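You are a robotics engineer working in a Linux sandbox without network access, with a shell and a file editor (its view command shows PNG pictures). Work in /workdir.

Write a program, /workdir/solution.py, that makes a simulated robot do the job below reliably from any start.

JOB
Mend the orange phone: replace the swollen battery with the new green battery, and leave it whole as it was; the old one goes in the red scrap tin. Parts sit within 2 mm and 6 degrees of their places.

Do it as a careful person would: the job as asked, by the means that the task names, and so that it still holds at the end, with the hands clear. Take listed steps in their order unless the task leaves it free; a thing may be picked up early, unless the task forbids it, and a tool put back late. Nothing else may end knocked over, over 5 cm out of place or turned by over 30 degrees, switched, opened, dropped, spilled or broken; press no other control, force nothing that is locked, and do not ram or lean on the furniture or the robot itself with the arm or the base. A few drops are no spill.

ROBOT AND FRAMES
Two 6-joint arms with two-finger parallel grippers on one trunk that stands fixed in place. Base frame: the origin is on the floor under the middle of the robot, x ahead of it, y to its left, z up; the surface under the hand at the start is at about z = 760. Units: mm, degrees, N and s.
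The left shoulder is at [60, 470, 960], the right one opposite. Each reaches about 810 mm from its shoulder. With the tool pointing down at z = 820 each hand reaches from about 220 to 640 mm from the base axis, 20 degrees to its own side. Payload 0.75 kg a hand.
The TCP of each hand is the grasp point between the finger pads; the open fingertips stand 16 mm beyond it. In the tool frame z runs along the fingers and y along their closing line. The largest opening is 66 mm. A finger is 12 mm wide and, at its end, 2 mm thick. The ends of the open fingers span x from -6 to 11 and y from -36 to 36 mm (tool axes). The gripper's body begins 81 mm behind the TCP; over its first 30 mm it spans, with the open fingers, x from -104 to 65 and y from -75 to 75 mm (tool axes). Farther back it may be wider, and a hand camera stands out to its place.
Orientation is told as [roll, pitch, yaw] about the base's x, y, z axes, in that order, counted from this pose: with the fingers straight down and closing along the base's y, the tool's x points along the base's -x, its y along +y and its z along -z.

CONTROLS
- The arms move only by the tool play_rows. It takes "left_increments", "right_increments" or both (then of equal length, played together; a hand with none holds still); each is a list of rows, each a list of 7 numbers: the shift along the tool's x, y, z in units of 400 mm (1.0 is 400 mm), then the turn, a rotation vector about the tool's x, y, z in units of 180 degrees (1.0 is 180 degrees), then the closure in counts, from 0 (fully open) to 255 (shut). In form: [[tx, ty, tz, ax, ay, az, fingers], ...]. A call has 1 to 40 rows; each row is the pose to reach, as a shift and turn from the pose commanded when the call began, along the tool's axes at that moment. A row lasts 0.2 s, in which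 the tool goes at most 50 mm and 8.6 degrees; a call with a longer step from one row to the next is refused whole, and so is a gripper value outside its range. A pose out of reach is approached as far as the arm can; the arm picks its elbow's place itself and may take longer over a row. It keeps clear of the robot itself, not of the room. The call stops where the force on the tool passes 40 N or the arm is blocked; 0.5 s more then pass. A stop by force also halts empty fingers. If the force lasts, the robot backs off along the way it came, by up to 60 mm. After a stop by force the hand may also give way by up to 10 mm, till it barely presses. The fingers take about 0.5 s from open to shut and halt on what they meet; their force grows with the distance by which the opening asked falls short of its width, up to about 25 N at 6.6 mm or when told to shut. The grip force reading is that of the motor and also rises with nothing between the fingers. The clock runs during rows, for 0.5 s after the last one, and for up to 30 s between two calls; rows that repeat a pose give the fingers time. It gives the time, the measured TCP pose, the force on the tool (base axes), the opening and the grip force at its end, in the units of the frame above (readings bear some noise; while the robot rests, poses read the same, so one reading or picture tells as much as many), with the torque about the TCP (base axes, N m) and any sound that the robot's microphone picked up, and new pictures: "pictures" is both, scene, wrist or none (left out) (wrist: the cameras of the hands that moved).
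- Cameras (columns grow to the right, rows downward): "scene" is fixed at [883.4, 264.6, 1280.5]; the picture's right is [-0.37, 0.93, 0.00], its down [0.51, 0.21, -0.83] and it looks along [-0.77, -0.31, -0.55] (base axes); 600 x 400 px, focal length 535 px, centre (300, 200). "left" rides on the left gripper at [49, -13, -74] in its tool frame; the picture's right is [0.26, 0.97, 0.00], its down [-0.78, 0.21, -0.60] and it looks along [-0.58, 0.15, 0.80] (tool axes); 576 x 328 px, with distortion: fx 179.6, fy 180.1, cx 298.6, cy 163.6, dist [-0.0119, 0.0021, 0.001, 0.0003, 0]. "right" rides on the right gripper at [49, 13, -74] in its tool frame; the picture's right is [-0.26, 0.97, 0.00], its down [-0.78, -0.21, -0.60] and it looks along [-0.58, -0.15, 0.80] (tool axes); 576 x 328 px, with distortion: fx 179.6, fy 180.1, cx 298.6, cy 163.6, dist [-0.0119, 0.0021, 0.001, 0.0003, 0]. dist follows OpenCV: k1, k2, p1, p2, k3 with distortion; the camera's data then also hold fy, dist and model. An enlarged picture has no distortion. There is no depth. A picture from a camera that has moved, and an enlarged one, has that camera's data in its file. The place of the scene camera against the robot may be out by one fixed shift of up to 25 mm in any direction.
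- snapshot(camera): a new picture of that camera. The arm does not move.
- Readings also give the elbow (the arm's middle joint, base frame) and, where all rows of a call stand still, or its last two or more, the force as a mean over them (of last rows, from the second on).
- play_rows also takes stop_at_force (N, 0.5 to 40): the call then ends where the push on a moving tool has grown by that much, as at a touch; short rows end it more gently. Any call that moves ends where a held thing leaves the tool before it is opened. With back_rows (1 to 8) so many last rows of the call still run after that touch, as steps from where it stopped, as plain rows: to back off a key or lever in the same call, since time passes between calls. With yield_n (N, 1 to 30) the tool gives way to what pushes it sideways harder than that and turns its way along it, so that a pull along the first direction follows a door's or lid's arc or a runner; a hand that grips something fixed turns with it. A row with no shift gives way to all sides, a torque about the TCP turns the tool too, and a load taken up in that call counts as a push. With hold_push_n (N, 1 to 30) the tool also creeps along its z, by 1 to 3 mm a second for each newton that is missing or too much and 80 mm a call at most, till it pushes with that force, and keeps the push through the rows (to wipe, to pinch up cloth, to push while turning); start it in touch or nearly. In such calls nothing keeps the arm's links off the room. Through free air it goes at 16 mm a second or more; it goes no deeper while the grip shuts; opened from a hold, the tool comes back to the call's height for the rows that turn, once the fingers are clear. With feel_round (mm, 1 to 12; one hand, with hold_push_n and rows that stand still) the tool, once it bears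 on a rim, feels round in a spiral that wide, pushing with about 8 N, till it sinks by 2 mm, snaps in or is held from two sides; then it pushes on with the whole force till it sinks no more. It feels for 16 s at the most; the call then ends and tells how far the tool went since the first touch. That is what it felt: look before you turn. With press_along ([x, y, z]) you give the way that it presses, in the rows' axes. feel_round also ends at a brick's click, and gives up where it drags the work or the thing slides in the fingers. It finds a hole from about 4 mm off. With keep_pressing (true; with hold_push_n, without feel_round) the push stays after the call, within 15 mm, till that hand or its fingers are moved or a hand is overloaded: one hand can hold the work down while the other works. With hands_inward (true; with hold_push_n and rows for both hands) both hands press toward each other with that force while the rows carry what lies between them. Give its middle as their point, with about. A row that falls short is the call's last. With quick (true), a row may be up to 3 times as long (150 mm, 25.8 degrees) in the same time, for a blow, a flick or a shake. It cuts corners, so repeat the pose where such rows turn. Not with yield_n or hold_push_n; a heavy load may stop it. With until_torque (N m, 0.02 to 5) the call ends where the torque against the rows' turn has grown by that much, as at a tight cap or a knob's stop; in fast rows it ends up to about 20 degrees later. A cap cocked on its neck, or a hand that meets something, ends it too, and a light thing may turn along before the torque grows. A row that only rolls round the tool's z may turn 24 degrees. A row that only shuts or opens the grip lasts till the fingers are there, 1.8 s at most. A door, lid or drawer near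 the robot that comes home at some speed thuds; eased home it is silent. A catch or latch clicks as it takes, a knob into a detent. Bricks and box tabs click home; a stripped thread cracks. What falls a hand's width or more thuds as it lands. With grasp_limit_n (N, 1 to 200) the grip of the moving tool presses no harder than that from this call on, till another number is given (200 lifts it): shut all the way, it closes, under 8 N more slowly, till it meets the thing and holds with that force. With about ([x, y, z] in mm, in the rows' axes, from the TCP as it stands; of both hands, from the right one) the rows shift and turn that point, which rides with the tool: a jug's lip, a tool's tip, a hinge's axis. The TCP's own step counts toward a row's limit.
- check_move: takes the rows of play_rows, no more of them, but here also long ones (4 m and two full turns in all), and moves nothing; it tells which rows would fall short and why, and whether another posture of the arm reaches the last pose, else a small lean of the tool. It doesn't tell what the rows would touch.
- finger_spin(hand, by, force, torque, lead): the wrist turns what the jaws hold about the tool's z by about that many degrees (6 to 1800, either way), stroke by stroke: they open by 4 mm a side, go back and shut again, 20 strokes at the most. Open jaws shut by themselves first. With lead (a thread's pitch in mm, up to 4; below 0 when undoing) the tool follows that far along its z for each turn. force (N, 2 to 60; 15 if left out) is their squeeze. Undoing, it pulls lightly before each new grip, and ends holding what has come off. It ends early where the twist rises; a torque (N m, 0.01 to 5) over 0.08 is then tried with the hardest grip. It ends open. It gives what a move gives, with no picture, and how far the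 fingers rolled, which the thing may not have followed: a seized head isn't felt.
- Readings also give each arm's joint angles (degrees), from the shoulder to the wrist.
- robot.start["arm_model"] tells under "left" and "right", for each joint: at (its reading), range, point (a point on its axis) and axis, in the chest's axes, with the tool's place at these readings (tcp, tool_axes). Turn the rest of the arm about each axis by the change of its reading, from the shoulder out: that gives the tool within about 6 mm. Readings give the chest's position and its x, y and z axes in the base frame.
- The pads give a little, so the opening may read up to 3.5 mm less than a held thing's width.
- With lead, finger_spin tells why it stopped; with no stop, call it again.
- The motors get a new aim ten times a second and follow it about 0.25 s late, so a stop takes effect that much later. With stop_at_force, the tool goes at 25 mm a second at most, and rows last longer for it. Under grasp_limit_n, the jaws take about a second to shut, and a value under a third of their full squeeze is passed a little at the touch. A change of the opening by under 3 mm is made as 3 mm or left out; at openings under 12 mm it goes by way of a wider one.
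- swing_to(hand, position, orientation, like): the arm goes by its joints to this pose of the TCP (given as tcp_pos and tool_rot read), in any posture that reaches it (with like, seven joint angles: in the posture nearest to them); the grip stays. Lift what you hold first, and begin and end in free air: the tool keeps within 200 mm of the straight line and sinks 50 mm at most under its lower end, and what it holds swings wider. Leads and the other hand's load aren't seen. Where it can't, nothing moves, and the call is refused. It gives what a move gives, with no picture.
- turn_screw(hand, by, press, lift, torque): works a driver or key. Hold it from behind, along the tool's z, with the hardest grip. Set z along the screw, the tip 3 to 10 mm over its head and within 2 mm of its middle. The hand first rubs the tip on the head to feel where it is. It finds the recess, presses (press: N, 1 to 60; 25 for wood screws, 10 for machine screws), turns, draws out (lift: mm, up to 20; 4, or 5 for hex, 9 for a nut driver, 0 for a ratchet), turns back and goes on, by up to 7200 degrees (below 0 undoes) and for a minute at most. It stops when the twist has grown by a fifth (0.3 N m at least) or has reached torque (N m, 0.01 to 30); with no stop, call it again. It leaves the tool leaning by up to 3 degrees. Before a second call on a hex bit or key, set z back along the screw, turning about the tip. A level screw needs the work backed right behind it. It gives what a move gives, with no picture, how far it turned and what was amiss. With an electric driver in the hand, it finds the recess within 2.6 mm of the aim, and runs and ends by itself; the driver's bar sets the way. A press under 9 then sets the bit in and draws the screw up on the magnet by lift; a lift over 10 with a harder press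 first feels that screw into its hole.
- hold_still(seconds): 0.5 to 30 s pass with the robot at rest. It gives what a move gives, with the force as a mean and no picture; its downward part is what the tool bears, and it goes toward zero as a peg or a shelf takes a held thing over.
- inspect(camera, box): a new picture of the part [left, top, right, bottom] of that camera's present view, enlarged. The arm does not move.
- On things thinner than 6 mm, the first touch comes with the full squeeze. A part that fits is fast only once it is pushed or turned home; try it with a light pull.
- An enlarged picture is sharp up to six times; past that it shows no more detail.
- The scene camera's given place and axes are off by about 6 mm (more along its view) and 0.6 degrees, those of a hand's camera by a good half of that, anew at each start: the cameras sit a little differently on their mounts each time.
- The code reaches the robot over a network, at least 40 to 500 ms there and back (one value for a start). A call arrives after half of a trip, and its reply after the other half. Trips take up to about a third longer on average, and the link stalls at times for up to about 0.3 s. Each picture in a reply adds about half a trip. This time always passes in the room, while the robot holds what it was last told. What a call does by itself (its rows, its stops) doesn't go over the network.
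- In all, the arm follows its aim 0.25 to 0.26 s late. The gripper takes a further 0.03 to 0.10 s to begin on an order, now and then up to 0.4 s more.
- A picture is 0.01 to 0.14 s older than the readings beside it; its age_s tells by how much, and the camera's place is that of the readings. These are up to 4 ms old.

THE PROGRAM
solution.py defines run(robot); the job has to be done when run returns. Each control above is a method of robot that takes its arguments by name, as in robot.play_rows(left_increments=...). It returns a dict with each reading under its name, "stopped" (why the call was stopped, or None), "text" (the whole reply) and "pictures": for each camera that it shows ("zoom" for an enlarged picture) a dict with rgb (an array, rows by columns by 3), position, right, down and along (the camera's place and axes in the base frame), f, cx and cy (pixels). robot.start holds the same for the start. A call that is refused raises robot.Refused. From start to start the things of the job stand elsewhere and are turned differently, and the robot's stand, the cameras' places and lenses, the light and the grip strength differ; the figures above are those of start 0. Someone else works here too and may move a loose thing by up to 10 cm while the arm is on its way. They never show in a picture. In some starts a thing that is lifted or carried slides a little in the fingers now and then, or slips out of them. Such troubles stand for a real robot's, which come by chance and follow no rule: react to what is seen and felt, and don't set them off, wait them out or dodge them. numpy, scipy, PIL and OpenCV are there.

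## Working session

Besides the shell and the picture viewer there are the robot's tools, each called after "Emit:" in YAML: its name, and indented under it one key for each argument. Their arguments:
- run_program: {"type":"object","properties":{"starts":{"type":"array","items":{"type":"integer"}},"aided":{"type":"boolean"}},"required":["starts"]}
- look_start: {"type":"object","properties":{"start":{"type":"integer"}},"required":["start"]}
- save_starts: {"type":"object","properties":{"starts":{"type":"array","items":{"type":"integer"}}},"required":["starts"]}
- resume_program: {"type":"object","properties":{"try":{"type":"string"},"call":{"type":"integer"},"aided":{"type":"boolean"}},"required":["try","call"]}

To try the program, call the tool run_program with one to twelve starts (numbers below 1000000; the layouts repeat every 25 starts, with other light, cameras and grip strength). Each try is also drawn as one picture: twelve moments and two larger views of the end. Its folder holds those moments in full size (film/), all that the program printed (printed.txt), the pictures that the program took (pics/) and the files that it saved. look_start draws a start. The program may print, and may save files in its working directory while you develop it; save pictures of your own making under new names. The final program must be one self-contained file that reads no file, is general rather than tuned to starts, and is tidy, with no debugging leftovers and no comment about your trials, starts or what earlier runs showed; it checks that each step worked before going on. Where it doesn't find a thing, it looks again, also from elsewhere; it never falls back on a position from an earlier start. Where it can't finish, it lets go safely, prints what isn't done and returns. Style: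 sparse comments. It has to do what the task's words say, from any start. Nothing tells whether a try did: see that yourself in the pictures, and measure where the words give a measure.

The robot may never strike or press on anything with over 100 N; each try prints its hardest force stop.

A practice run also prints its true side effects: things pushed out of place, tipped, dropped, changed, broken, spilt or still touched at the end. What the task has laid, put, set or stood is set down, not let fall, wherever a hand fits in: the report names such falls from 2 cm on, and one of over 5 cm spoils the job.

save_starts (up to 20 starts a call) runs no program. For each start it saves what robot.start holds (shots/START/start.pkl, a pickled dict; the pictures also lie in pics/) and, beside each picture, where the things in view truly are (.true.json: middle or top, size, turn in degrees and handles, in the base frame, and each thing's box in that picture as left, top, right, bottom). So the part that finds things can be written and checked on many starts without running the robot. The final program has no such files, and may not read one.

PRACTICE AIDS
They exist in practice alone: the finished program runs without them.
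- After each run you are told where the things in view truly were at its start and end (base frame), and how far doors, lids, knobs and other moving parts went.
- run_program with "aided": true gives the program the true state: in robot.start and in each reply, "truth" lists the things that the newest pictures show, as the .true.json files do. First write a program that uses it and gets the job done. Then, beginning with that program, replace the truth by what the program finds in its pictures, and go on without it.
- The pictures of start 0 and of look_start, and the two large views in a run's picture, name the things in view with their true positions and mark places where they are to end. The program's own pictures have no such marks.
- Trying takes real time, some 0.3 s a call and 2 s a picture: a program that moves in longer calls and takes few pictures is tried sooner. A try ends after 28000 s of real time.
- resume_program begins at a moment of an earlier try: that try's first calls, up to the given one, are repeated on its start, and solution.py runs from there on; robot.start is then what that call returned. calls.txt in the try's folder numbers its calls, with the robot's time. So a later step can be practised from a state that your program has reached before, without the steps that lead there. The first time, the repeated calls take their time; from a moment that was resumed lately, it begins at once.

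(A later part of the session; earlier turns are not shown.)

Emit:
run_program:
  starts: [104,114,119,126,128,131,137,154]
  aided: true

```text
start 104: the program ran to its end; ended at 383 s after 301 calls; force stops 0; side effects: none; picture: runs/109_start104/film.png
truly, at the start (base frame, mm): orange phone middle [425.0, 42.0, 767.0], turned -72.0 degrees; new green battery middle [408.0, -69.0, 779.0], turned -75.0 degrees; orange battery door middle [410.0, 37.0, 772.0], turned -72.0 degrees; red scrap tin top [464.0, 205.0, 764.0], turned -100.0 degrees; battery rest middle [408.0, -69.0, 768.0], turned -75.0 degrees; red scrap tin middle [464.0, 205.0, 771.0], turned -100.0 degrees; cross-head screwdriver middle [612.0, -130.0, 765.0], turned -2.0 degrees; star screwdriver middle [612.0, -102.0, 765.0], turned 1.0 degrees; flat screwdriver middle [612.0, -74.0, 765.0], turned 4.0 degrees; cleaning brush middle [620.0, -195.0, 768.0], turned 0.0 degrees; plastic pry tool middle [610.0, -35.0, 762.0], turned 2.0 degrees; scrap circuit board middle [607.0, 267.0, 765.0], turned -87.0 degrees; scrap tray middle [610.0, 210.0, 775.0], turned -87.0 degrees; scrap circuit board middle [610.0, 211.0, 765.0], turned -87.0 degrees; small steel dish middle [650.0, -275.0, 774.0], turned -90.0 degrees; scrap circuit board middle [613.0, 155.0, 765.0], turned -87.0 degrees
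truly, at the end (base frame, mm): orange phone middle [424.0, 43.0, 767.0], turned -72.0 degrees; orange battery door middle [410.0, 38.0, 772.0], turned -71.0 degrees; swollen battery middle [468.0, 205.0, 767.0], turned 111.0 degrees; red scrap tin top [464.0, 205.0, 764.0], turned -100.0 degrees; red scrap tin middle [464.0, 205.0, 771.0], turned -100.0 degrees; battery rest middle [408.0, -69.0, 768.0], turned -75.0 degrees; scrap tray middle [610.0, 210.0, 775.0], turned -87.0 degrees; scrap circuit board middle [607.0, 267.0, 765.0], turned -87.0 degrees; scrap circuit board middle [610.0, 211.0, 765.0], turned -87.0 degrees; scrap circuit board middle [613.0, 155.0, 765.0], turned -87.0 degrees; cleaning brush middle [620.0, -195.0, 768.0], turned 0.0 degrees; cross-head screwdriver middle [612.0, -130.0, 765.0], turned -2.0 degrees; black test lead plug middle [595.0, -474.0, 797.0], turned -90.0 degrees; star screwdriver middle [612.0, -102.0, 765.0], turned 1.0 degrees; small steel dish middle [650.0, -275.0, 774.0], turned -90.0 degrees; red test lead plug middle [595.0, -506.0, 797.0], turned -90.0 degrees
truly, parts that move: kitchen scale tare button slides from 0 (shut) to 2 (open) mm: -0 at the start, -0 to -0 on the way, -0 at the end; multimeter dial turns from 0 (shut) to 100 (open) degrees: 0 at the start, 0 to 0 on the way, 0 at the end
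Trouble: stopped in row 4 (left hand): the held thing left the tool; the commanded pose is now the measured one
Done.

start 114: the program ran to its end; ended at 373 s after 271 calls; force stops 0; side effects: none; picture: runs/109_start114/film.png
truly, at the start (base frame, mm): orange phone middle [395.0, 55.0, 767.0], turned -80.0 degrees; new green battery middle [382.0, -97.0, 779.0], turned -101.0 degrees; orange battery door middle [380.0, 52.0, 772.0], turned -80.0 degrees; red scrap tin top [461.0, 210.0, 764.0], turned -101.0 degrees; battery rest middle [382.0, -97.0, 768.0], turned -101.0 degrees; red scrap tin middle [461.0, 210.0, 771.0], turned -101.0 degrees; cross-head screwdriver middle [612.0, -130.0, 765.0], turned -2.0 degrees; star screwdriver middle [612.0, -102.0, 765.0], turned 1.0 degrees; flat screwdriver middle [612.0, -74.0, 765.0], turned 4.0 degrees; cleaning brush middle [620.0, -195.0, 768.0], turned 0.0 degrees; plastic pry tool middle [610.0, -35.0, 762.0], turned 2.0 degrees; scrap tray middle [610.0, 210.0, 775.0], turned -87.0 degrees; scrap circuit board middle [610.0, 211.0, 765.0], turned -87.0 degrees; scrap circuit board middle [613.0, 155.0, 765.0], turned -87.0 degrees; scrap circuit board middle [607.0, 267.0, 765.0], turned -87.0 degrees; small steel dish middle [650.0, -275.0, 774.0], turned -90.0 degrees
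truly, at the end (base frame, mm): orange phone middle [396.0, 53.0, 767.0], turned -80.0 degrees; orange battery door middle [381.0, 51.0, 772.0], turned -80.0 degrees; swollen battery middle [460.0, 207.0, 767.0], turned 109.0 degrees; red scrap tin top [462.0, 210.0, 764.0], turned -101.0 degrees; red scrap tin middle [462.0, 210.0, 771.0], turned -101.0 degrees; battery rest middle [382.0, -97.0, 768.0], turned -101.0 degrees; scrap tray middle [610.0, 210.0, 775.0], turned -87.0 degrees; scrap circuit board middle [610.0, 211.0, 765.0], turned -87.0 degrees; scrap circuit board middle [607.0, 267.0, 765.0], turned -87.0 degrees; cleaning brush middle [620.0, -195.0, 768.0], turned 0.0 degrees; scrap circuit board middle [613.0, 155.0, 765.0], turned -87.0 degrees; cross-head screwdriver middle [612.0, -130.0, 765.0], turned -2.0 degrees; black test lead plug middle [595.0, -474.0, 797.0], turned -90.0 degrees; star screwdriver middle [612.0, -102.0, 765.0], turned 1.0 degrees; small steel dish middle [650.0, -275.0, 774.0], turned -90.0 degrees; flat screwdriver middle [612.0, -74.0, 765.0], turned 4.0 degrees
truly, parts that move: kitchen scale tare button slides from 0 (shut) to 2 (open) mm: -0 at the start, -0 to -0 on the way, -0 at the end
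Done.

start 119: the program ran to its end; ended at 352 s after 299 calls; force stops 0; side effects: none; picture: runs/109_start119/film.png
truly, at the start (base frame, mm): orange phone middle [437.0, 65.0, 767.0], turned -109.0 degrees; new green battery middle [431.0, -64.0, 779.0], turned -97.0 degrees; orange battery door middle [423.0, 70.0, 772.0], turned -109.0 degrees; red scrap tin top [424.0, 198.0, 764.0], turned -81.0 degrees; battery rest middle [431.0, -64.0, 768.0], turned -97.0 degrees; red scrap tin middle [424.0, 198.0, 771.0], turned -81.0 degrees; flat screwdriver middle [612.0, -74.0, 765.0], turned 4.0 degrees; star screwdriver middle [612.0, -102.0, 765.0], turned 1.0 degrees; cross-head screwdriver middle [612.0, -130.0, 765.0], turned -2.0 degrees; plastic pry tool middle [610.0, -35.0, 762.0], turned 2.0 degrees; cleaning brush middle [620.0, -195.0, 768.0], turned 0.0 degrees; scrap circuit board middle [607.0, 267.0, 765.0], turned -87.0 degrees; scrap tray middle [610.0, 210.0, 775.0], turned -87.0 degrees; scrap circuit board middle [610.0, 211.0, 765.0], turned -87.0 degrees; scrap circuit board middle [613.0, 155.0, 765.0], turned -87.0 degrees; small steel dish middle [650.0, -275.0, 774.0], turned -90.0 degrees
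truly, at the end (base frame, mm): orange phone middle [437.0, 61.0, 767.0], turned -109.0 degrees; orange battery door middle [422.0, 66.0, 772.0], turned -108.0 degrees; swollen battery middle [425.0, 199.0, 767.0], turned 99.0 degrees; red scrap tin top [424.0, 198.0, 764.0], turned -81.0 degrees; red scrap tin middle [424.0, 198.0, 771.0], turned -81.0 degrees; battery rest middle [431.0, -64.0, 768.0], turned -97.0 degrees; scrap tray middle [610.0, 210.0, 775.0], turned -87.0 degrees; scrap circuit board middle [610.0, 211.0, 765.0], turned -87.0 degrees; scrap circuit board middle [607.0, 267.0, 765.0], turned -87.0 degrees; scrap circuit board middle [613.0, 155.0, 765.0], turned -87.0 degrees; cleaning brush middle [620.0, -195.0, 768.0], turned 0.0 degrees; cross-head screwdriver middle [612.0, -130.0, 765.0], turned -2.0 degrees; black test lead plug middle [595.0, -474.0, 797.0], turned -90.0 degrees; star screwdriver middle [612.0, -102.0, 765.0], turned 1.0 degrees; small steel dish middle [650.0, -275.0, 774.0], turned -90.0 degrees; red test lead plug middle [595.0, -506.0, 797.0], turned -90.0 degrees
truly, parts that move: kitchen scale tare button slides from 0 (shut) to 2 (open) mm: -0 at the start, -0 to -0 on the way, -0 at the end; multimeter dial turns from 0 (shut) to 100 (open) degrees: 0 at the start, 0 to 0 on the way, 0 at the end
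Trouble: the door lies elsewhere
Done.

start 126: the program ran to its end; ended at 346 s after 262 calls; force stops 0; side effects: none; picture: runs/109_start126/film.png
truly, at the start (base frame, mm): orange phone middle [401.0, 51.0, 767.0], turned -93.0 degrees; new green battery middle [378.0, -91.0, 779.0], turned -107.0 degrees; orange battery door middle [386.0, 52.0, 772.0], turned -93.0 degrees; red scrap tin top [416.0, 177.0, 764.0], turned 42.0 degrees; battery rest middle [378.0, -91.0, 768.0], turned -107.0 degrees; red scrap tin middle [416.0, 177.0, 771.0], turned 42.0 degrees; scrap circuit board middle [657.0, 267.0, 765.0], turned -87.0 degrees; scrap tray middle [660.0, 210.0, 775.0], turned -87.0 degrees; scrap circuit board middle [660.0, 211.0, 765.0], turned -87.0 degrees; scrap circuit board middle [663.0, 155.0, 765.0], turned -87.0 degrees; star screwdriver middle [662.0, -102.0, 765.0], turned 1.0 degrees; cross-head screwdriver middle [662.0, -130.0, 765.0], turned -2.0 degrees; flat screwdriver middle [662.0, -74.0, 765.0], turned 4.0 degrees; cleaning brush middle [670.0, -195.0, 768.0], turned 0.0 degrees; plastic pry tool middle [660.0, -35.0, 762.0], turned 2.0 degrees
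truly, at the end (base frame, mm): orange phone middle [403.0, 53.0, 767.0], turned -93.0 degrees; orange battery door middle [388.0, 54.0, 772.0], turned -93.0 degrees; swollen battery middle [416.0, 176.0, 767.0], turned 102.0 degrees; red scrap tin top [416.0, 177.0, 764.0], turned 42.0 degrees; red scrap tin middle [416.0, 177.0, 771.0], turned 42.0 degrees; battery rest middle [378.0, -91.0, 768.0], turned -107.0 degrees; scrap tray middle [660.0, 210.0, 775.0], turned -87.0 degrees; scrap circuit board middle [660.0, 211.0, 765.0], turned -87.0 degrees; scrap circuit board middle [663.0, 155.0, 765.0], turned -87.0 degrees; cleaning brush middle [670.0, -195.0, 768.0], turned 0.0 degrees; cross-head screwdriver middle [662.0, -130.0, 765.0], turned -2.0 degrees; black test lead plug middle [645.0, -474.0, 797.0], turned -90.0 degrees; star screwdriver middle [662.0, -102.0, 765.0], turned 1.0 degrees
truly, parts that move: kitchen scale tare button slides from 0 (shut) to 2 (open) mm: -0 at the start, -0 to -0 on the way, -0 at the end
Done.

start 128: the program ran to its end; ended at 368 s after 302 calls; force stops 0; side effects: none; picture: runs/109_start128/film.png
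truly, at the start (base frame, mm): orange phone middle [378.0, -152.0, 767.0], turned -83.0 degrees; new green battery middle [411.0, -50.0, 779.0], turned -75.0 degrees; orange battery door middle [363.0, -154.0, 772.0], turned -83.0 degrees; red scrap tin top [451.0, 126.0, 764.0], turned -44.0 degrees; red scrap tin middle [451.0, 126.0, 771.0], turned -44.0 degrees; battery rest middle [411.0, -50.0, 768.0], turned -75.0 degrees; cleaning brush middle [670.0, -195.0, 768.0], turned 0.0 degrees; black test lead plug middle [645.0, -474.0, 797.0], turned -90.0 degrees; small steel dish middle [700.0, -275.0, 774.0], turned -90.0 degrees; black test lead middle [710.0, -382.0, 765.0]; multimeter dial middle [698.0, -490.0, 794.0], turned to 0.0 degrees (shut 0.0, open 100.0); multimeter middle [700.0, -490.0, 775.0], turned -90.0 degrees; black test probe middle [736.0, -424.0, 766.0], turned 0.0 degrees; lid middle [830.0, -275.0, 878.0], turned -90.0 degrees; loudspeaker middle [770.0, -230.0, 762.0], turned -90.0 degrees; plastic pry tool middle [660.0, -35.0, 762.0], turned 2.0 degrees
truly, at the end (base frame, mm): orange phone middle [380.0, -152.0, 767.0], turned -83.0 degrees; new green battery middle [370.0, -153.0, 769.0], turned -83.0 degrees; orange battery door middle [365.0, -154.0, 772.0], turned -83.0 degrees; swollen battery middle [454.0, 124.0, 767.0], turned 136.0 degrees; red scrap tin top [451.0, 126.0, 764.0], turned -44.0 degrees; red scrap tin middle [451.0, 126.0, 771.0], turned -44.0 degrees; battery rest middle [411.0, -50.0, 768.0], turned -75.0 degrees; cleaning brush middle [670.0, -195.0, 768.0], turned 0.0 degrees; scrap tray middle [660.0, 210.0, 775.0], turned -87.0 degrees; scrap circuit board middle [660.0, 211.0, 765.0], turned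 -87.0 degrees; cross-head screwdriver middle [662.0, -130.0, 765.0], turned -2.0 degrees; black test lead plug middle [645.0, -474.0, 797.0], turned -90.0 degrees; scrap circuit board middle [663.0, 155.0, 765.0], turned -87.0 degrees; red test lead plug middle [645.0, -506.0, 797.0], turned -90.0 degrees; small steel dish middle [700.0, -275.0, 774.0], turned -90.0 degrees
truly, parts that move: multimeter dial turns from 0 (shut) to 100 (open) degrees: 0 at the start, 0 to 0 on the way, 0 at the end; kitchen scale tare button slides from 0 (shut) to 2 (open) mm: -0 at the start, -0 to -0 on the way, -0 at the end
Trouble: stopped in row 7 (left hand): the held thing left the tool; the commanded pose is now the measured one
Done.

start 131: the program ran to its end; ended at 439 s after 304 calls; force stops 0; side effects: none; picture: runs/109_start131/film.png
truly, at the start (base frame, mm): orange phone middle [345.0, 34.0, 767.0], turned -99.0 degrees; new green battery middle [451.0, -84.0, 779.0], turned -80.0 degrees; orange battery door middle [330.0, 36.0, 772.0], turned -99.0 degrees; red scrap tin top [417.0, 211.0, 764.0], turned 151.0 degrees; red scrap tin middle [417.0, 211.0, 771.0], turned 151.0 degrees; battery rest middle [451.0, -84.0, 768.0], turned -80.0 degrees; scrap circuit board middle [607.0, 267.0, 765.0], turned -87.0 degrees; scrap tray middle [610.0, 210.0, 775.0], turned -87.0 degrees; scrap circuit board middle [610.0, 211.0, 765.0], turned -87.0 degrees; star screwdriver middle [612.0, -102.0, 765.0], turned 1.0 degrees; cross-head screwdriver middle [612.0, -130.0, 765.0], turned -2.0 degrees; flat screwdriver middle [612.0, -74.0, 765.0], turned 4.0 degrees; cleaning brush middle [620.0, -195.0, 768.0], turned 0.0 degrees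; plastic pry tool middle [610.0, -35.0, 762.0], turned 2.0 degrees; kitchen scale tare button middle [764.0, 145.0, 779.0], slid to -0.0 (shut 0.0, open 2.0); small steel dish middle [650.0, -275.0, 774.0], turned -90.0 degrees
truly, at the end (base frame, mm): orange phone middle [346.0, 31.0, 767.0], turned -100.0 degrees; orange battery door middle [331.0, 34.0, 772.0], turned -100.0 degrees; swollen battery middle [419.0, 211.0, 767.0], turned 121.0 degrees; red scrap tin top [417.0, 211.0, 764.0], turned 151.0 degrees; red scrap tin middle [417.0, 211.0, 771.0], turned 151.0 degrees; battery rest middle [451.0, -84.0, 768.0], turned -80.0 degrees; scrap tray middle [610.0, 210.0, 775.0], turned -87.0 degrees; scrap circuit board middle [607.0, 267.0, 765.0], turned -87.0 degrees; scrap circuit board middle [613.0, 155.0, 765.0], turned -87.0 degrees; cleaning brush middle [620.0, -195.0, 768.0], turned 0.0 degrees; cross-head screwdriver middle [612.0, -130.0, 765.0], turned -2.0 degrees; black test lead plug middle [595.0, -474.0, 797.0], turned -90.0 degrees; star screwdriver middle [612.0, -102.0, 765.0], turned 1.0 degrees; small steel dish middle [650.0, -275.0, 774.0], turned -90.0 degrees; flat screwdriver middle [612.0, -74.0, 765.0], turned 4.0 degrees; black test lead middle [660.0, -382.0, 765.0]
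truly, parts that move: kitchen scale tare button slides from 0 (shut) to 2 (open) mm: -0 at the start, -0 to -0 on the way, -0 at the end; multimeter dial turns from 0 (shut) to 100 (open) degrees: 0 at the start, 0 to 0 on the way, 0 at the end
Done.

start 137: the program ran to its end; ended at 453 s after 353 calls; force stops 0; side effects: none; picture: runs/109_start137/film.png
truly, at the start (base frame, mm): orange phone middle [419.0, 60.0, 767.0], turned -68.0 degrees; new green battery middle [393.0, -43.0, 779.0], turned -67.0 degrees; orange battery door middle [405.0, 54.0, 772.0], turned -68.0 degrees; red scrap tin top [410.0, 190.0, 764.0], turned 164.0 degrees; battery rest middle [393.0, -43.0, 768.0], turned -67.0 degrees; red scrap tin middle [410.0, 190.0, 771.0], turned 164.0 degrees; scrap circuit board middle [607.0, 267.0, 765.0], turned -87.0 degrees; scrap tray middle [610.0, 210.0, 775.0], turned -87.0 degrees; scrap circuit board middle [610.0, 211.0, 765.0], turned -87.0 degrees; flat screwdriver middle [612.0, -74.0, 765.0], turned 4.0 degrees; star screwdriver middle [612.0, -102.0, 765.0], turned 1.0 degrees; cross-head screwdriver middle [612.0, -130.0, 765.0], turned -2.0 degrees; plastic pry tool middle [610.0, -35.0, 762.0], turned 2.0 degrees; cleaning brush middle [620.0, -195.0, 768.0], turned 0.0 degrees
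truly, at the end (base frame, mm): orange phone middle [420.0, 59.0, 767.0], turned -68.0 degrees; orange battery door middle [406.0, 53.0, 772.0], turned -68.0 degrees; swollen battery middle [411.0, 189.0, 767.0], turned 104.0 degrees; red scrap tin top [410.0, 190.0, 764.0], turned 164.0 degrees; red scrap tin middle [410.0, 190.0, 771.0], turned 164.0 degrees; battery rest middle [393.0, -43.0, 768.0], turned -67.0 degrees; scrap circuit board middle [607.0, 267.0, 765.0], turned -87.0 degrees; scrap tray middle [610.0, 210.0, 775.0], turned -87.0 degrees; scrap circuit board middle [610.0, 211.0, 765.0], turned -87.0 degrees; cleaning brush middle [620.0, -195.0, 768.0], turned 0.0 degrees; cross-head screwdriver middle [612.0, -130.0, 765.0], turned -2.0 degrees; black test lead plug middle [595.0, -474.0, 797.0], turned -90.0 degrees; scrap circuit board middle [613.0, 155.0, 765.0], turned -87.0 degrees; star screwdriver middle [612.0, -102.0, 765.0], turned 1.0 degrees; small steel dish middle [650.0, -275.0, 774.0], turned -90.0 degrees; red test lead plug middle [595.0, -506.0, 797.0], turned -90.0 degrees
truly, parts that move: multimeter dial turns from 0 (shut) to 100 (open) degrees: 0 at the start, 0 to 0 on the way, 0 at the end; kitchen scale tare button slides from 0 (shut) to 2 (open) mm: -0 at the start, -0 to -0 on the way, -0 at the end
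Trouble: stopped in row 6 (left hand): the held thing left the tool; the commanded pose is now the measured one
Done.

start 154: the program ran to its end; ended at 436 s after 302 calls; force stops 0; side effects: none; picture: runs/109_start154/film.png
truly, at the start (base frame, mm): orange phone middle [425.0, 42.0, 767.0], turned -72.0 degrees; new green battery middle [408.0, -69.0, 779.0], turned -75.0 degrees; orange battery door middle [410.0, 37.0, 772.0], turned -72.0 degrees; red scrap tin top [464.0, 205.0, 764.0], turned -100.0 degrees; battery rest middle [408.0, -69.0, 768.0], turned -75.0 degrees; red scrap tin middle [464.0, 205.0, 771.0], turned -100.0 degrees; flat screwdriver middle [612.0, -74.0, 765.0], turned 4.0 degrees; star screwdriver middle [612.0, -102.0, 765.0], turned 1.0 degrees; cross-head screwdriver middle [612.0, -130.0, 765.0], turned -2.0 degrees; scrap tray middle [610.0, 210.0, 775.0], turned -87.0 degrees; scrap circuit board middle [610.0, 211.0, 765.0], turned -87.0 degrees; scrap circuit board middle [613.0, 155.0, 765.0], turned -87.0 degrees; scrap circuit board middle [607.0, 267.0, 765.0], turned -87.0 degrees; plastic pry tool middle [610.0, -35.0, 762.0], turned 2.0 degrees; cleaning brush middle [620.0, -195.0, 768.0], turned 0.0 degrees; small steel dish middle [650.0, -275.0, 774.0], turned -90.0 degrees
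truly, at the end (base frame, mm): orange phone middle [427.0, 42.0, 767.0], turned -72.0 degrees; orange battery door middle [412.0, 37.0, 772.0], turned -71.0 degrees; swollen battery middle [469.0, 205.0, 767.0], turned 110.0 degrees; red scrap tin top [464.0, 205.0, 764.0], turned -100.0 degrees; battery rest middle [408.0, -69.0, 768.0], turned -75.0 degrees; red scrap tin middle [464.0, 205.0, 771.0], turned -100.0 degrees; cleaning brush middle [620.0, -195.0, 768.0], turned 0.0 degrees; scrap circuit board middle [607.0, 267.0, 765.0], turned -87.0 degrees; cross-head screwdriver middle [612.0, -130.0, 765.0], turned -2.0 degrees; black test lead plug middle [595.0, -474.0, 797.0], turned -90.0 degrees; scrap tray middle [610.0, 210.0, 775.0], turned -87.0 degrees; scrap circuit board middle [610.0, 211.0, 765.0], turned -87.0 degrees; star screwdriver middle [612.0, -102.0, 765.0], turned 1.0 degrees; small steel dish middle [650.0, -275.0, 774.0], turned -90.0 degrees; red test lead plug middle [595.0, -506.0, 797.0], turned -90.0 degrees; scrap circuit board middle [613.0, 155.0, 765.0], turned -87.0 degrees
truly, parts that move: kitchen scale tare button slides from 0 (shut) to 2 (open) mm: -0 at the start, -0 to -0 on the way, -0 at the end
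Done.
```

```bash
cd /workdir && cat final.sh && sh final.sh && wc solution.py && cmp solution.py final_f.py && echo same; grep -n -E "#DEV|note\(|truth|open\(|imwrite|pickle" solution.py | head
```

```text
cat src/geo.py src/see.py src/arm.py src/bench.py src/plan.py src/job.py | grep -v '#DEV$' | python3 -c "
import sys,re
t=sys.stdin.read()
t=re.sub(r'\n{4,}','\n\n\n',t)
t=re.sub(r'([^\n])\n\n(class |def |[A-Z_]+ = )',r'\1\n\n\n\2',t) if 0 else t
open('solution.py','w').write(t)"
python3 -m py_compile solution.py && python3 dev/names.py solution.py; wc solution.py
undefined []
unused ['_', '__init__', 'run']
attrs never read []
attrs unknown []
 1641  9685 74503 solution.py
 1641  9685 74503 solution.py
same
```

```bash
cd /workdir && sed -n 1,420p solution.py
```

```text
"""Replaces the swollen battery of the orange phone.

Lengths are in mm and angles in degrees. A thing's frame lies at the middle of its underside,
x toward the lens or the contacts; the door's frame is the phone's, raised to the deck.
"""
import contextlib
import functools
import math

import cv2
import numpy as np
from scipy.spatial.transform import Rotation


class Trouble(Exception):
    pass


def frame(R=np.eye(3), p=(0, 0, 0)):
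    T = np.eye(4)
    T[:3, :3], T[:3, 3] = R, p
    return T


def pose(x=0, y=0, z=0, roll=0, pitch=0, yaw=0):
    return frame(Rotation.from_euler('xyz', (roll, pitch, yaw), degrees=True).as_matrix(), (x, y, z))


def inv(T):
    return frame(T[:3, :3].T, -T[:3, :3].T @ T[:3, 3])


def apply(T, P):
    return np.asarray(P, float) @ T[:3, :3].T + T[:3, 3]


def delta(x):
    return frame(Rotation.from_rotvec(x[3:], degrees=True).as_matrix(), x[:3])


def undelta(T):
    return np.r_[T[:3, 3], Rotation.from_matrix(T[:3, :3]).as_rotvec(degrees=True)]


def error(A, B):
    """Shift and turn from B to A, in the axes that both are given in."""
    return np.r_[A[:3, 3] - B[:3, 3], Rotation.from_matrix(A[:3, :3] @ B[:3, :3].T).as_rotvec(degrees=True)]


def upright(axes):
    U, _, V = np.linalg.svd(np.array(axes, float).T)
    return U @ V


def heading(T):
    return np.degrees(np.arctan2(T[1, 0], T[0, 0]))


def lean_of(T):
    return np.degrees(np.arccos(np.clip(T[2, 2], -1, 1)))


def level(T):
    return pose(*T[:3, 3], yaw=heading(T))


def raised(T, dz):
    return frame(p=(0, 0, dz)) @ T


def moved(A, B, by=22, turn=15):
    return np.linalg.norm((A - B)[:2, 3]) > by or abs((heading(A) - heading(B) + 180) % 360 - 180) > turn


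def lattice(*axes):
    return np.stack(np.meshgrid(*axes, indexing='ij'), -1).reshape(-1, len(axes)).astype(float)


BENCH = 760
UP = np.array([0, 0, 1.0])
DOWN = frame(np.diag([-1.0, 1.0, -1.0]))
TIP = frame(p=(4.5, 0, 16))


def tips(x=0, y=0, z=0, pitch=0, yaw=0):
    """A pose of the fingertips; a positive pitch leans the hand away from its camera."""
    return pose(x, y, z, 0, pitch, yaw) @ DOWN


ORANGE, RED, GREEN, GREY, DARK = range(5)
CELL = 2.0


def rise(x, low, high):
    return np.clip((x - low) / (high - low), 0, 1)


def square(n):
    return np.ones((n, n), np.uint8)


def sample(image, uv, outside=None):
    flat = uv.reshape(len(uv), -1, 2).astype(np.float32)
    border = dict(borderMode=cv2.BORDER_REPLICATE) if outside is None else dict(borderValue=outside)
    return cv2.remap(image, flat, None, cv2.INTER_LINEAR, **border).reshape(uv.shape[:-1] + image.shape[2:])


class Picture:
    """For each colour, a picture holds how likely a pixel has it and a shade that falls at its edges."""

    def __init__(s, data):
        s.data = data
        s.rgb = data['rgb'].astype(np.float32)
        s.place = frame(upright([data['right'], data['down'], data['along']]), data['position'])
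        s.hidden = np.zeros(s.rgb.shape[:2], np.float32)
        r, g, b = cv2.split(cv2.GaussianBlur(s.rgb, (0, 0), 0.8))
        total = r + g + b + 30
        redness, yellowness = (r - g) / total, (g - b) / total
        warm = rise(redness - 0.45 * yellowness, 0.055, 0.085)
        hue = rise(yellowness / np.maximum(redness, 0.01), 0.2, 0.35)
        light = total / total[total > total.mean()].mean()
        lit, bright = rise(light, 0.25, 0.4), rise(light, 0.35, 0.65)
        s.likely = [warm * hue * lit, warm * (1 - hue), rise(-redness, 0.01, 0.04) * lit,
                    bright * rise(np.abs(redness) + yellowness, 0.11, 0.07), 1 - bright]
        around = cv2.GaussianBlur(total, (0, 0), 4) + 30
        shade = 6 * (r - g) / around
        s.paleness = np.log((b + 15) / (np.maximum(r, g) + 15))
        s.shades = [shade, shade - 3 * (g - b) / around, -shade, 10 * (b - 0.55 * r) / around, -np.sqrt(total / 100)]

    def pixels(s, P):
        d = s.data
        C = apply(inv(s.place), P)
        x, y = (C[..., i] / np.maximum(C[..., 2], 1) for i in (0, 1))
        if 'dist' in d:
            k1, k2, p1, p2, k3 = d['dist']
            r = np.minimum(x * x + y * y, 5)
            x, y = x * k + 2 * p1 * x * y + p2 * (r + 2 * x * x), y * k + p1 * (r + 2 * y * y) + 2 * p2 * x * y
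        return np.stack([d['cx'] - 0.5 + d['f'] * x, d['cy'] - 0.5 + d.get('fy', d['f']) * y], -1)

    def hide(s, P):
        """Marks what lies behind the convex body with these corners."""
        hull = cv2.convexHull(np.clip(s.pixels(P), -5000, 5000).astype(np.int32))
        cv2.fillConvexPoly(s.hidden, hull, 1)

    def shows(s, uv):
        return sample(s.hidden, uv, outside=1) < 0.01


def outline(u0, u1, half, r0=0.0, r1=0.0, step=1.5):
    """Points and outward normals round a rectangle with corner radii r0 at u0 and r1 at u1."""
    out = []
    for u, r, s in ((u0, r0, -1), (u1, r1, 1)):
        out += [(u, v, s, 0) for v in np.arange(-half + r + step / 2, half - r, step)]
        for t in (-1, 1):
            for a in np.arange(step / 2, r * np.pi / 2, step) / max(r, 1e-6):
                nu, nv = s * np.cos(a), t * np.sin(a)
                out.append((u - s * r + r * nu, t * (half - r) + r * nv, nu, nv))
    for t in (-1, 1):
        out += [(u, t * half, 0, t) for u in np.arange(u0 + r0 + step / 2, u1 - r1, step)]
    return np.array(out, float)


def walls(points, low, high, colour):
    """Edges of an upright wall: its foot where it faces the camera, its top where it doesn't."""
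    u = points[:, 0]
    return np.c_[points, low + 0 * u, high + 0 * u, colour + 0 * u]


def prism(*parts):
    E = np.vstack(parts)

    def edges(eye):
        near = ((eye[:2] - E[:, :2]) * E[:, 2:4]).sum(1) > 0
        N = np.c_[E[:, 2:4], np.zeros(len(E))]
        return np.c_[E[:, :2], np.where(near, E[:, 4], E[:, 5])], N, np.cross(N, (0, 0, 1.0)), E[:, 6].astype(int)
    return edges


def finger_edges(opening):
    P, N, D = [], [], []
    for s in (-1, 1):
        y = s * opening / 2
        for start, along, normal in (((5, y, 0), (-10, 0, 0), (0, 0, 1)),
                                     ((-5, y, 0), (-3.7, s * 0.95, -12), (-1, 0, 0.3)),
                                     ((5, y + s * 1.7, 0), (2.44, s * 5.2, -12), (0, s, 0.65))):
            P.append(start + np.linspace(0.12, 0.88, 16)[:, None] * along)
            N.append(np.tile(normal, (16, 1)))
            D.append(np.tile(along, (16, 1)) / 12)
    return lambda eye: (np.vstack(P), np.vstack(N).astype(float), np.vstack(D), np.full(96, DARK))


def finger_corners(opening, side, depths=(0, 75)):
    return np.array([(x, side * (opening / 2 + y), 0.5 - d) for d in depths
                     for x in (-5.5 - 0.31 * d, 5.5 + 0.2 * d) for y in (0.08 * d - 0.5, 2.2 + 0.43 * d)])


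def area(u0, u1, half, weight):
    P = lattice(np.arange(u0 + 0.5, u1), np.arange(0.5 - half, half))
    return np.c_[P, np.full(len(P), weight / len(P))]


def ring(u0, u1, half, weight):
    P = np.vstack([outline(u0 - d, u1 + d, half + d, step=1)[:, :2] for d in range(3, 10)])
    return np.c_[P, np.full(len(P), -weight / len(P))]


def patch(u0, u1, half, weight=1.0):
    """Weighted points that favour a colour inside a rectangle and its absence round it."""
    return np.vstack([area(u0, u1, half, weight), ring(u0, u1, half, weight)])


def between(u, low, high):
    return (u > low) & (u < high)


class Kind:
    """A thing's box, patches of colour and edges; if it looks the same turned about a middle, a spot may tell."""

    def __init__(s, u0, u1, half, top, patches=None, edges=None, middle=None, spot=None, face=None):
        s.low, s.high = np.array([u0, -half, 0.0]), np.array([u1, half, top])
        s.top = top
        s.corners = lattice(*zip(s.low - 0.7, s.high + 0.7))
        s.sole = lattice(np.linspace(u0, u1, 9), np.linspace(-half, half, 5), (0,))
        s.patches, s.edges, s.middle, s.spot, s.face = patches, edges, middle, spot, face or top

    def span(s, grip):
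        """The size along the closing line of a grip."""
        return round(np.abs(grip[:3, 1]) @ (s.high - s.low))

    def end_for_end(s, T):
        return T if s.middle is None else T @ pose(2 * s.middle, yaw=180)


def skirt(points, top):
    return walls(points, np.where(between(points[:, 0], -42, -18), top, top - 5), top, ORANGE)


SHELL = outline(-56, 56, 24, 9, 9)
LENS = walls(outline(39.4, 48.6, 4.6, 4.6, 4.6) * (1, 1, -1, -1), 14.1, 14.1, ORANGE)
HEAD = np.vstack([walls(SHELL[SHELL[:, 0] > 26], 6.5, 14, ORANGE), LENS])
TAIL = skirt(SHELL[SHELL[:, 0] < 26], 14)


def shut_phone(door):
    turn = door[:2, :2].T
    tail = np.c_[TAIL[:, :2] @ turn + door[:2, 3], TAIL[:, 2:4] @ turn, TAIL[:, 4:]]
    return Kind(-56, 56, 24, 14, {ORANGE: patch(-56, 56, 24)}, prism(HEAD, tail), 0, (41, 47, 3))


def bare_phone():
    cap, body = outline(26.3, 56, 24, 0, 9), SHELL[SHELL[:, 0] < 24]
    patches = {ORANGE: patch(26, 56, 24, 0.6), DARK: np.vstack([area(-54, -38, 22, 0.4), ring(-56, 56, 24, 0.4)])}
    edges = prism(HEAD, walls(cap[cap[:, 2] < 0] * (1, 1, -1, -1), 14, 14, DARK),
                  walls(body, 0, np.where(between(body[:, 0], -27, 7), 6.5, 9), DARK))
    return Kind(-56, 56, 24, 14, patches, edges, face=12)


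def battery(colour, spot, *marks):
    """A battery with its label up, and the same with its blank back up."""
    label = outline(-26.5, 22.4, 17)
    front = prism(walls(label, np.where(label[:, 2] > 0, 5.2, 0), 5.2, colour), *marks)
    back = prism(walls(outline(-26.5, 26.5, 17), 0, 5.2, colour))
    return (Kind(-26.5, 26.5, 17, 5.2, {colour: patch(-26.5, 22.4, 17, 1.25)}, front, -2, spot),
            Kind(-26.5, 26.5, 17, 5.2, {colour: patch(-26.5, 26.5, 17, 1.25)}, back, 0))


STICKER = walls(outline(-23.25, -14.85, 12.15) * (1, 1, -1, -1), 5.2, 5.2, GREEN)
SHUT, OPEN = shut_phone(np.eye(4)), bare_phone()
DOOR = Kind(-56, 25.8, 24, 5, {ORANGE: patch(-56, 25.8, 24)}, prism(skirt(outline(-56, 25.8, 24, 9, 0), 5)), -15, (-48, -42, 6))
STRAIGHTS = np.array([point for point in outline(-56, 25.8, 24, 9, 9) if 0 in point[2:]])
DOOR_BACK = Kind(-56, 25.8, 24, 5, DOOR.patches, prism(walls(STRAIGHTS, 0, 5, ORANGE)), -15)
NEW, NEW_BACK = battery(GREEN, (-23, -16, 10), STICKER)
OLD, OLD_BACK = battery(GREY, None)
TIN = Kind(-55, 55, 45, 22, {RED: patch(-55, 55, 45)}, prism(walls(outline(-54.2, 54.2, 44.2, 7.5, 7.5, 2), 5, 22, RED)), 0, face=18)
REST = Kind(-40, 40, 30, 16)


def search(pic, kind, near, reach):
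    """Level poses whose patches suit the picture, with their scores: the best by another pose, then the best in reach."""
    span = np.arange(-reach - 80, reach + 80.1, CELL)
    P = near[:3, 3] + lattice(span, span, (kind.face,)).reshape(len(span), -1, 3)
    uv = pic.pixels(P)
    shown = pic.shows(uv)
    maps = {c: np.where(shown, sample(pic.likely[c], uv), 0.3).astype(np.float32) for c in kind.patches}
    away = np.hypot(*np.meshgrid(span, span))
    close, far = [], []
    for turn in range(-180, 180, 5) if kind.middle is None else range(-90, 90, 5):
        yaw = heading(near) + turn
        score = np.where(away > reach, -9, -away / 4000)
        for colour, points in kind.patches.items():
            kernel = np.zeros((91, 91), np.float32)
            cells = np.round(points[:, :2] @ pose(yaw=yaw)[:2, :2].T / CELL + 45).astype(int)
            np.add.at(kernel, tuple(cells.T), points[:, 2])
            score += cv2.filter2D(maps[colour], -1, kernel)
        for found, part in [(far, score)] + [(close, np.where(away < 16, score, -9))] * (abs(turn) <= 10):
            found.append((part.max(), pose(*P.reshape(-1, 3)[part.argmax(), :2], near[2, 3], yaw=yaw)))
    best = [max(close, key=lambda f: f[0])]
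    for score, T in sorted(far, key=lambda f: -f[0]):
        if len(best) < 5 and all(score > other or moved(T, kept, 15, 25) for other, kept in best):
            best.append((score, T))
    return best


def facing(pic, T, kind, like):
    """The pose or the same end for end: whichever has the pale spot in its place, else the one more like another."""
    def evidence(A):
        def paleness(points):
            return sample(pic.paleness, pic.pixels(apply(A, np.c_[points[:, :2], np.full(len(points), kind.top)]))).mean()

        likeness = 0.015 * A[:3, 0] @ like[:3, 0]
        if kind.spot is None:
            return likeness
        return likeness + paleness(area(*kind.spot, 1)) - paleness(outline(*np.add(kind.spot, (-3, 3, 3))))

    return max(T, kind.end_for_end(T), key=evidence)


def printed(pic, T, u0, u1, half):
    """The share of this patch of a part's upper face that is seen to bear print, and the share that shows at all."""
    us, vs = np.arange(u0, u1, 0.4), np.arange(-half, half, 0.4)
    uv = pic.pixels(apply(T, lattice(us, vs, (NEW.top,)).reshape(len(us), -1, 3)))
    grey = cv2.blur(sample(pic.rgb, uv).sum(-1) + 30, (2, 2))
    ink = cv2.morphologyEx(grey, cv2.MORPH_CLOSE, square(9)) > 1.2 * grey
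    return (ink & pic.shows(uv)).mean(), pic.shows(uv).mean()


def normals(pic, T, P, N, D):
    uv = pic.pixels(apply(T, P))
    t = pic.pixels(apply(T, P + 0.05 * D)) - uv
    n = np.c_[t[:, 1], -t[:, 0]] / (np.linalg.norm(t, axis=1)[:, None] + 1e-9)
    return uv, n * np.sign(((pic.pixels(apply(T, P + 0.05 * N)) - uv) * n).sum(1))[:, None]


def shades_at(pic, colour, uv, blur=0):
    out = np.zeros(uv.shape[:-1])
    for c in np.unique(colour):
        shade = cv2.GaussianBlur(pic.shades[c], (0, 0), blur) if blur else pic.shades[c]
        out[colour == c] = sample(shade, uv[colour == c])
    return out


def best_shift(pic, T, edges, shifts, gap):
    """The pose shifted so that the strongest steps of colour fall on its edges."""
    P, N, D, colour = edges(apply(inv(T), pic.place[:3, 3]))
    n = gap * normals(pic, T, P, N, D)[1][:, None]
    uv = pic.pixels(apply(T, P[:, None] + shifts))
    step = shades_at(pic, colour, uv - n, gap / 2) - shades_at(pic, colour, uv + n, gap / 2)
    return T @ frame(p=shifts[(np.clip(step, -0.7, 0.7) * pic.shows(uv - n) * pic.shows(uv + n)).sum(0).argmax()])


def halfway(pic, uv, n):
    """How far along n the colour is half way from one side's to the other's."""
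    offset = np.zeros(len(uv))
    for _ in range(2):
        c = sample(pic.rgb, uv[:, None] + (offset[:, None] + np.arange(-3, 3.1, 0.5))[..., None] * n[:, None])
        inner, outer = c[:, :2].mean(1), c[:, -2:].mean(1)
        share = np.einsum('ijk,ik->ij', c[:, 2:-2] - outer[:, None], inner - outer) / (((inner - outer) ** 2).sum(1)[:, None] + 1)
        offset = np.clip(offset + (np.clip(share, -0.2, 1.2).mean(1) - 0.5) * 4.5, -2, 2)
    return offset


def fit(pic, T, edges, radii, sigma):
    """Draws a thing's edges onto those of the picture. Gives the pose and the share of edges found."""
    prior = T
    for radius in radii:
        P, N, D, colour = edges(apply(inv(T), pic.place[:3, 3]))
        uv, n = normals(pic, T, P, N, D)
        shown = pic.shows(uv + 2 * n) & pic.shows(uv - 2 * n)
        if shown.sum() < 30:
            return T, 0.0
        s = np.arange(-radius - 1, radius + 1.01, 0.5)
        line = uv[:, None] + s[None, :, None] * n[:, None]
        profile, clear = shades_at(pic, colour, line), pic.shows(line)
        step = (profile[:, :-4] - profile[:, 4:]) * clear[:, :-4] * clear[:, 4:]
        k = np.clip(step.argmax(1), 1, step.shape[1] - 2)
        a, b, c = (step[np.arange(len(k)), k + j] for j in (-1, 0, 1))
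        ok = shown & (b >= a) & (b >= c) & (b > 0.07)
        target = (uv * n).sum(1) + s[k + 2] + halfway(pic, uv + s[k + 2, None] * n, n)
        for turn in range(5):
            at = (pic.pixels(apply(T, P)) * n).sum(1)
            J = np.stack([(pic.pixels(apply(T @ delta(e * 0.01), P)) * n).sum(1) - at for e in np.eye(6)], 1) / 0.01
            scale = max(0.5, radius / (2 + 2 * turn))
            w = ok * np.clip(b / 0.25, 0, 1) / (1 + ((target - at) / scale) ** 2) ** 2
            hold = np.diag((4 * scale / np.asarray(sigma, float)) ** 2)
            T = T @ delta(np.linalg.solve(J.T @ (J * w[:, None]) + hold, J.T @ (w * (target - at)) + hold @ undelta(inv(T) @ prior)))
    return T, (ok & (np.abs(target - at) < 1.5)).sum() / shown.sum()


def track(pic, guesses, kind, turns):
    """Fits a thing that lies within a centimetre and about these angles of one of the guessed poses."""
    sigma, span = (50, 50, 50, *turns), np.arange(-10, 10.1)
    fits = []
    for T in guesses:
        fits.append(fit(pic, T, kind.edges, (10, 6, 3, 2), sigma))
        if fits[-1][1] < 0.9:
            shifted = best_shift(pic, T, kind.edges, lattice(span, span, (0,)), 4)
            fits.append(fit(pic, shifted, kind.edges, (8, 5, 3, 2), sigma))
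    return max(fits, key=lambda result: result[1])


def gauge(pic, T):
    """Fits the shut phone's cap and door each by itself. Gives its pose, the door's offset and the share of edges found."""
    wide, flat = (16, 10, 6, 3, 2), (50, 50, 0.001, 0.001, 0.001, 20)
    T = fit(pic, T, prism(HEAD), wide, flat)[0]
    offset = inv(T) @ best_shift(pic, T, prism(TAIL), lattice(range(-16, 1), range(-10, 11), (0,)), 5)
    for radii in [wide] + [(6, 3, 2)] * 5:
        cap, door = fit(pic, T, prism(HEAD), radii, flat)[0], fit(pic, T @ offset, prism(TAIL), radii, flat)[0]
        offset = inv(cap) @ door
        T, share = fit(pic, cap, shut_phone(offset).edges, radii, (50, 50, 50, 15, 15, 20))
    return T, offset, share


def candidates(pic, kind, near, reach, tilt):
    """Likely poses of a thing within reach of another pose, each with its merit."""
    found, sigma = [], (20, 20, 10, tilt, tilt, 10)
    for score, T in search(pic, kind, near, reach):
        if score > 0.25:
            T = facing(pic, fit(pic, T, kind.edges, (6, 4, 3), sigma)[0], kind, near)
            T, share = fit(pic, T, kind.edges, (4, 3), sigma)
```

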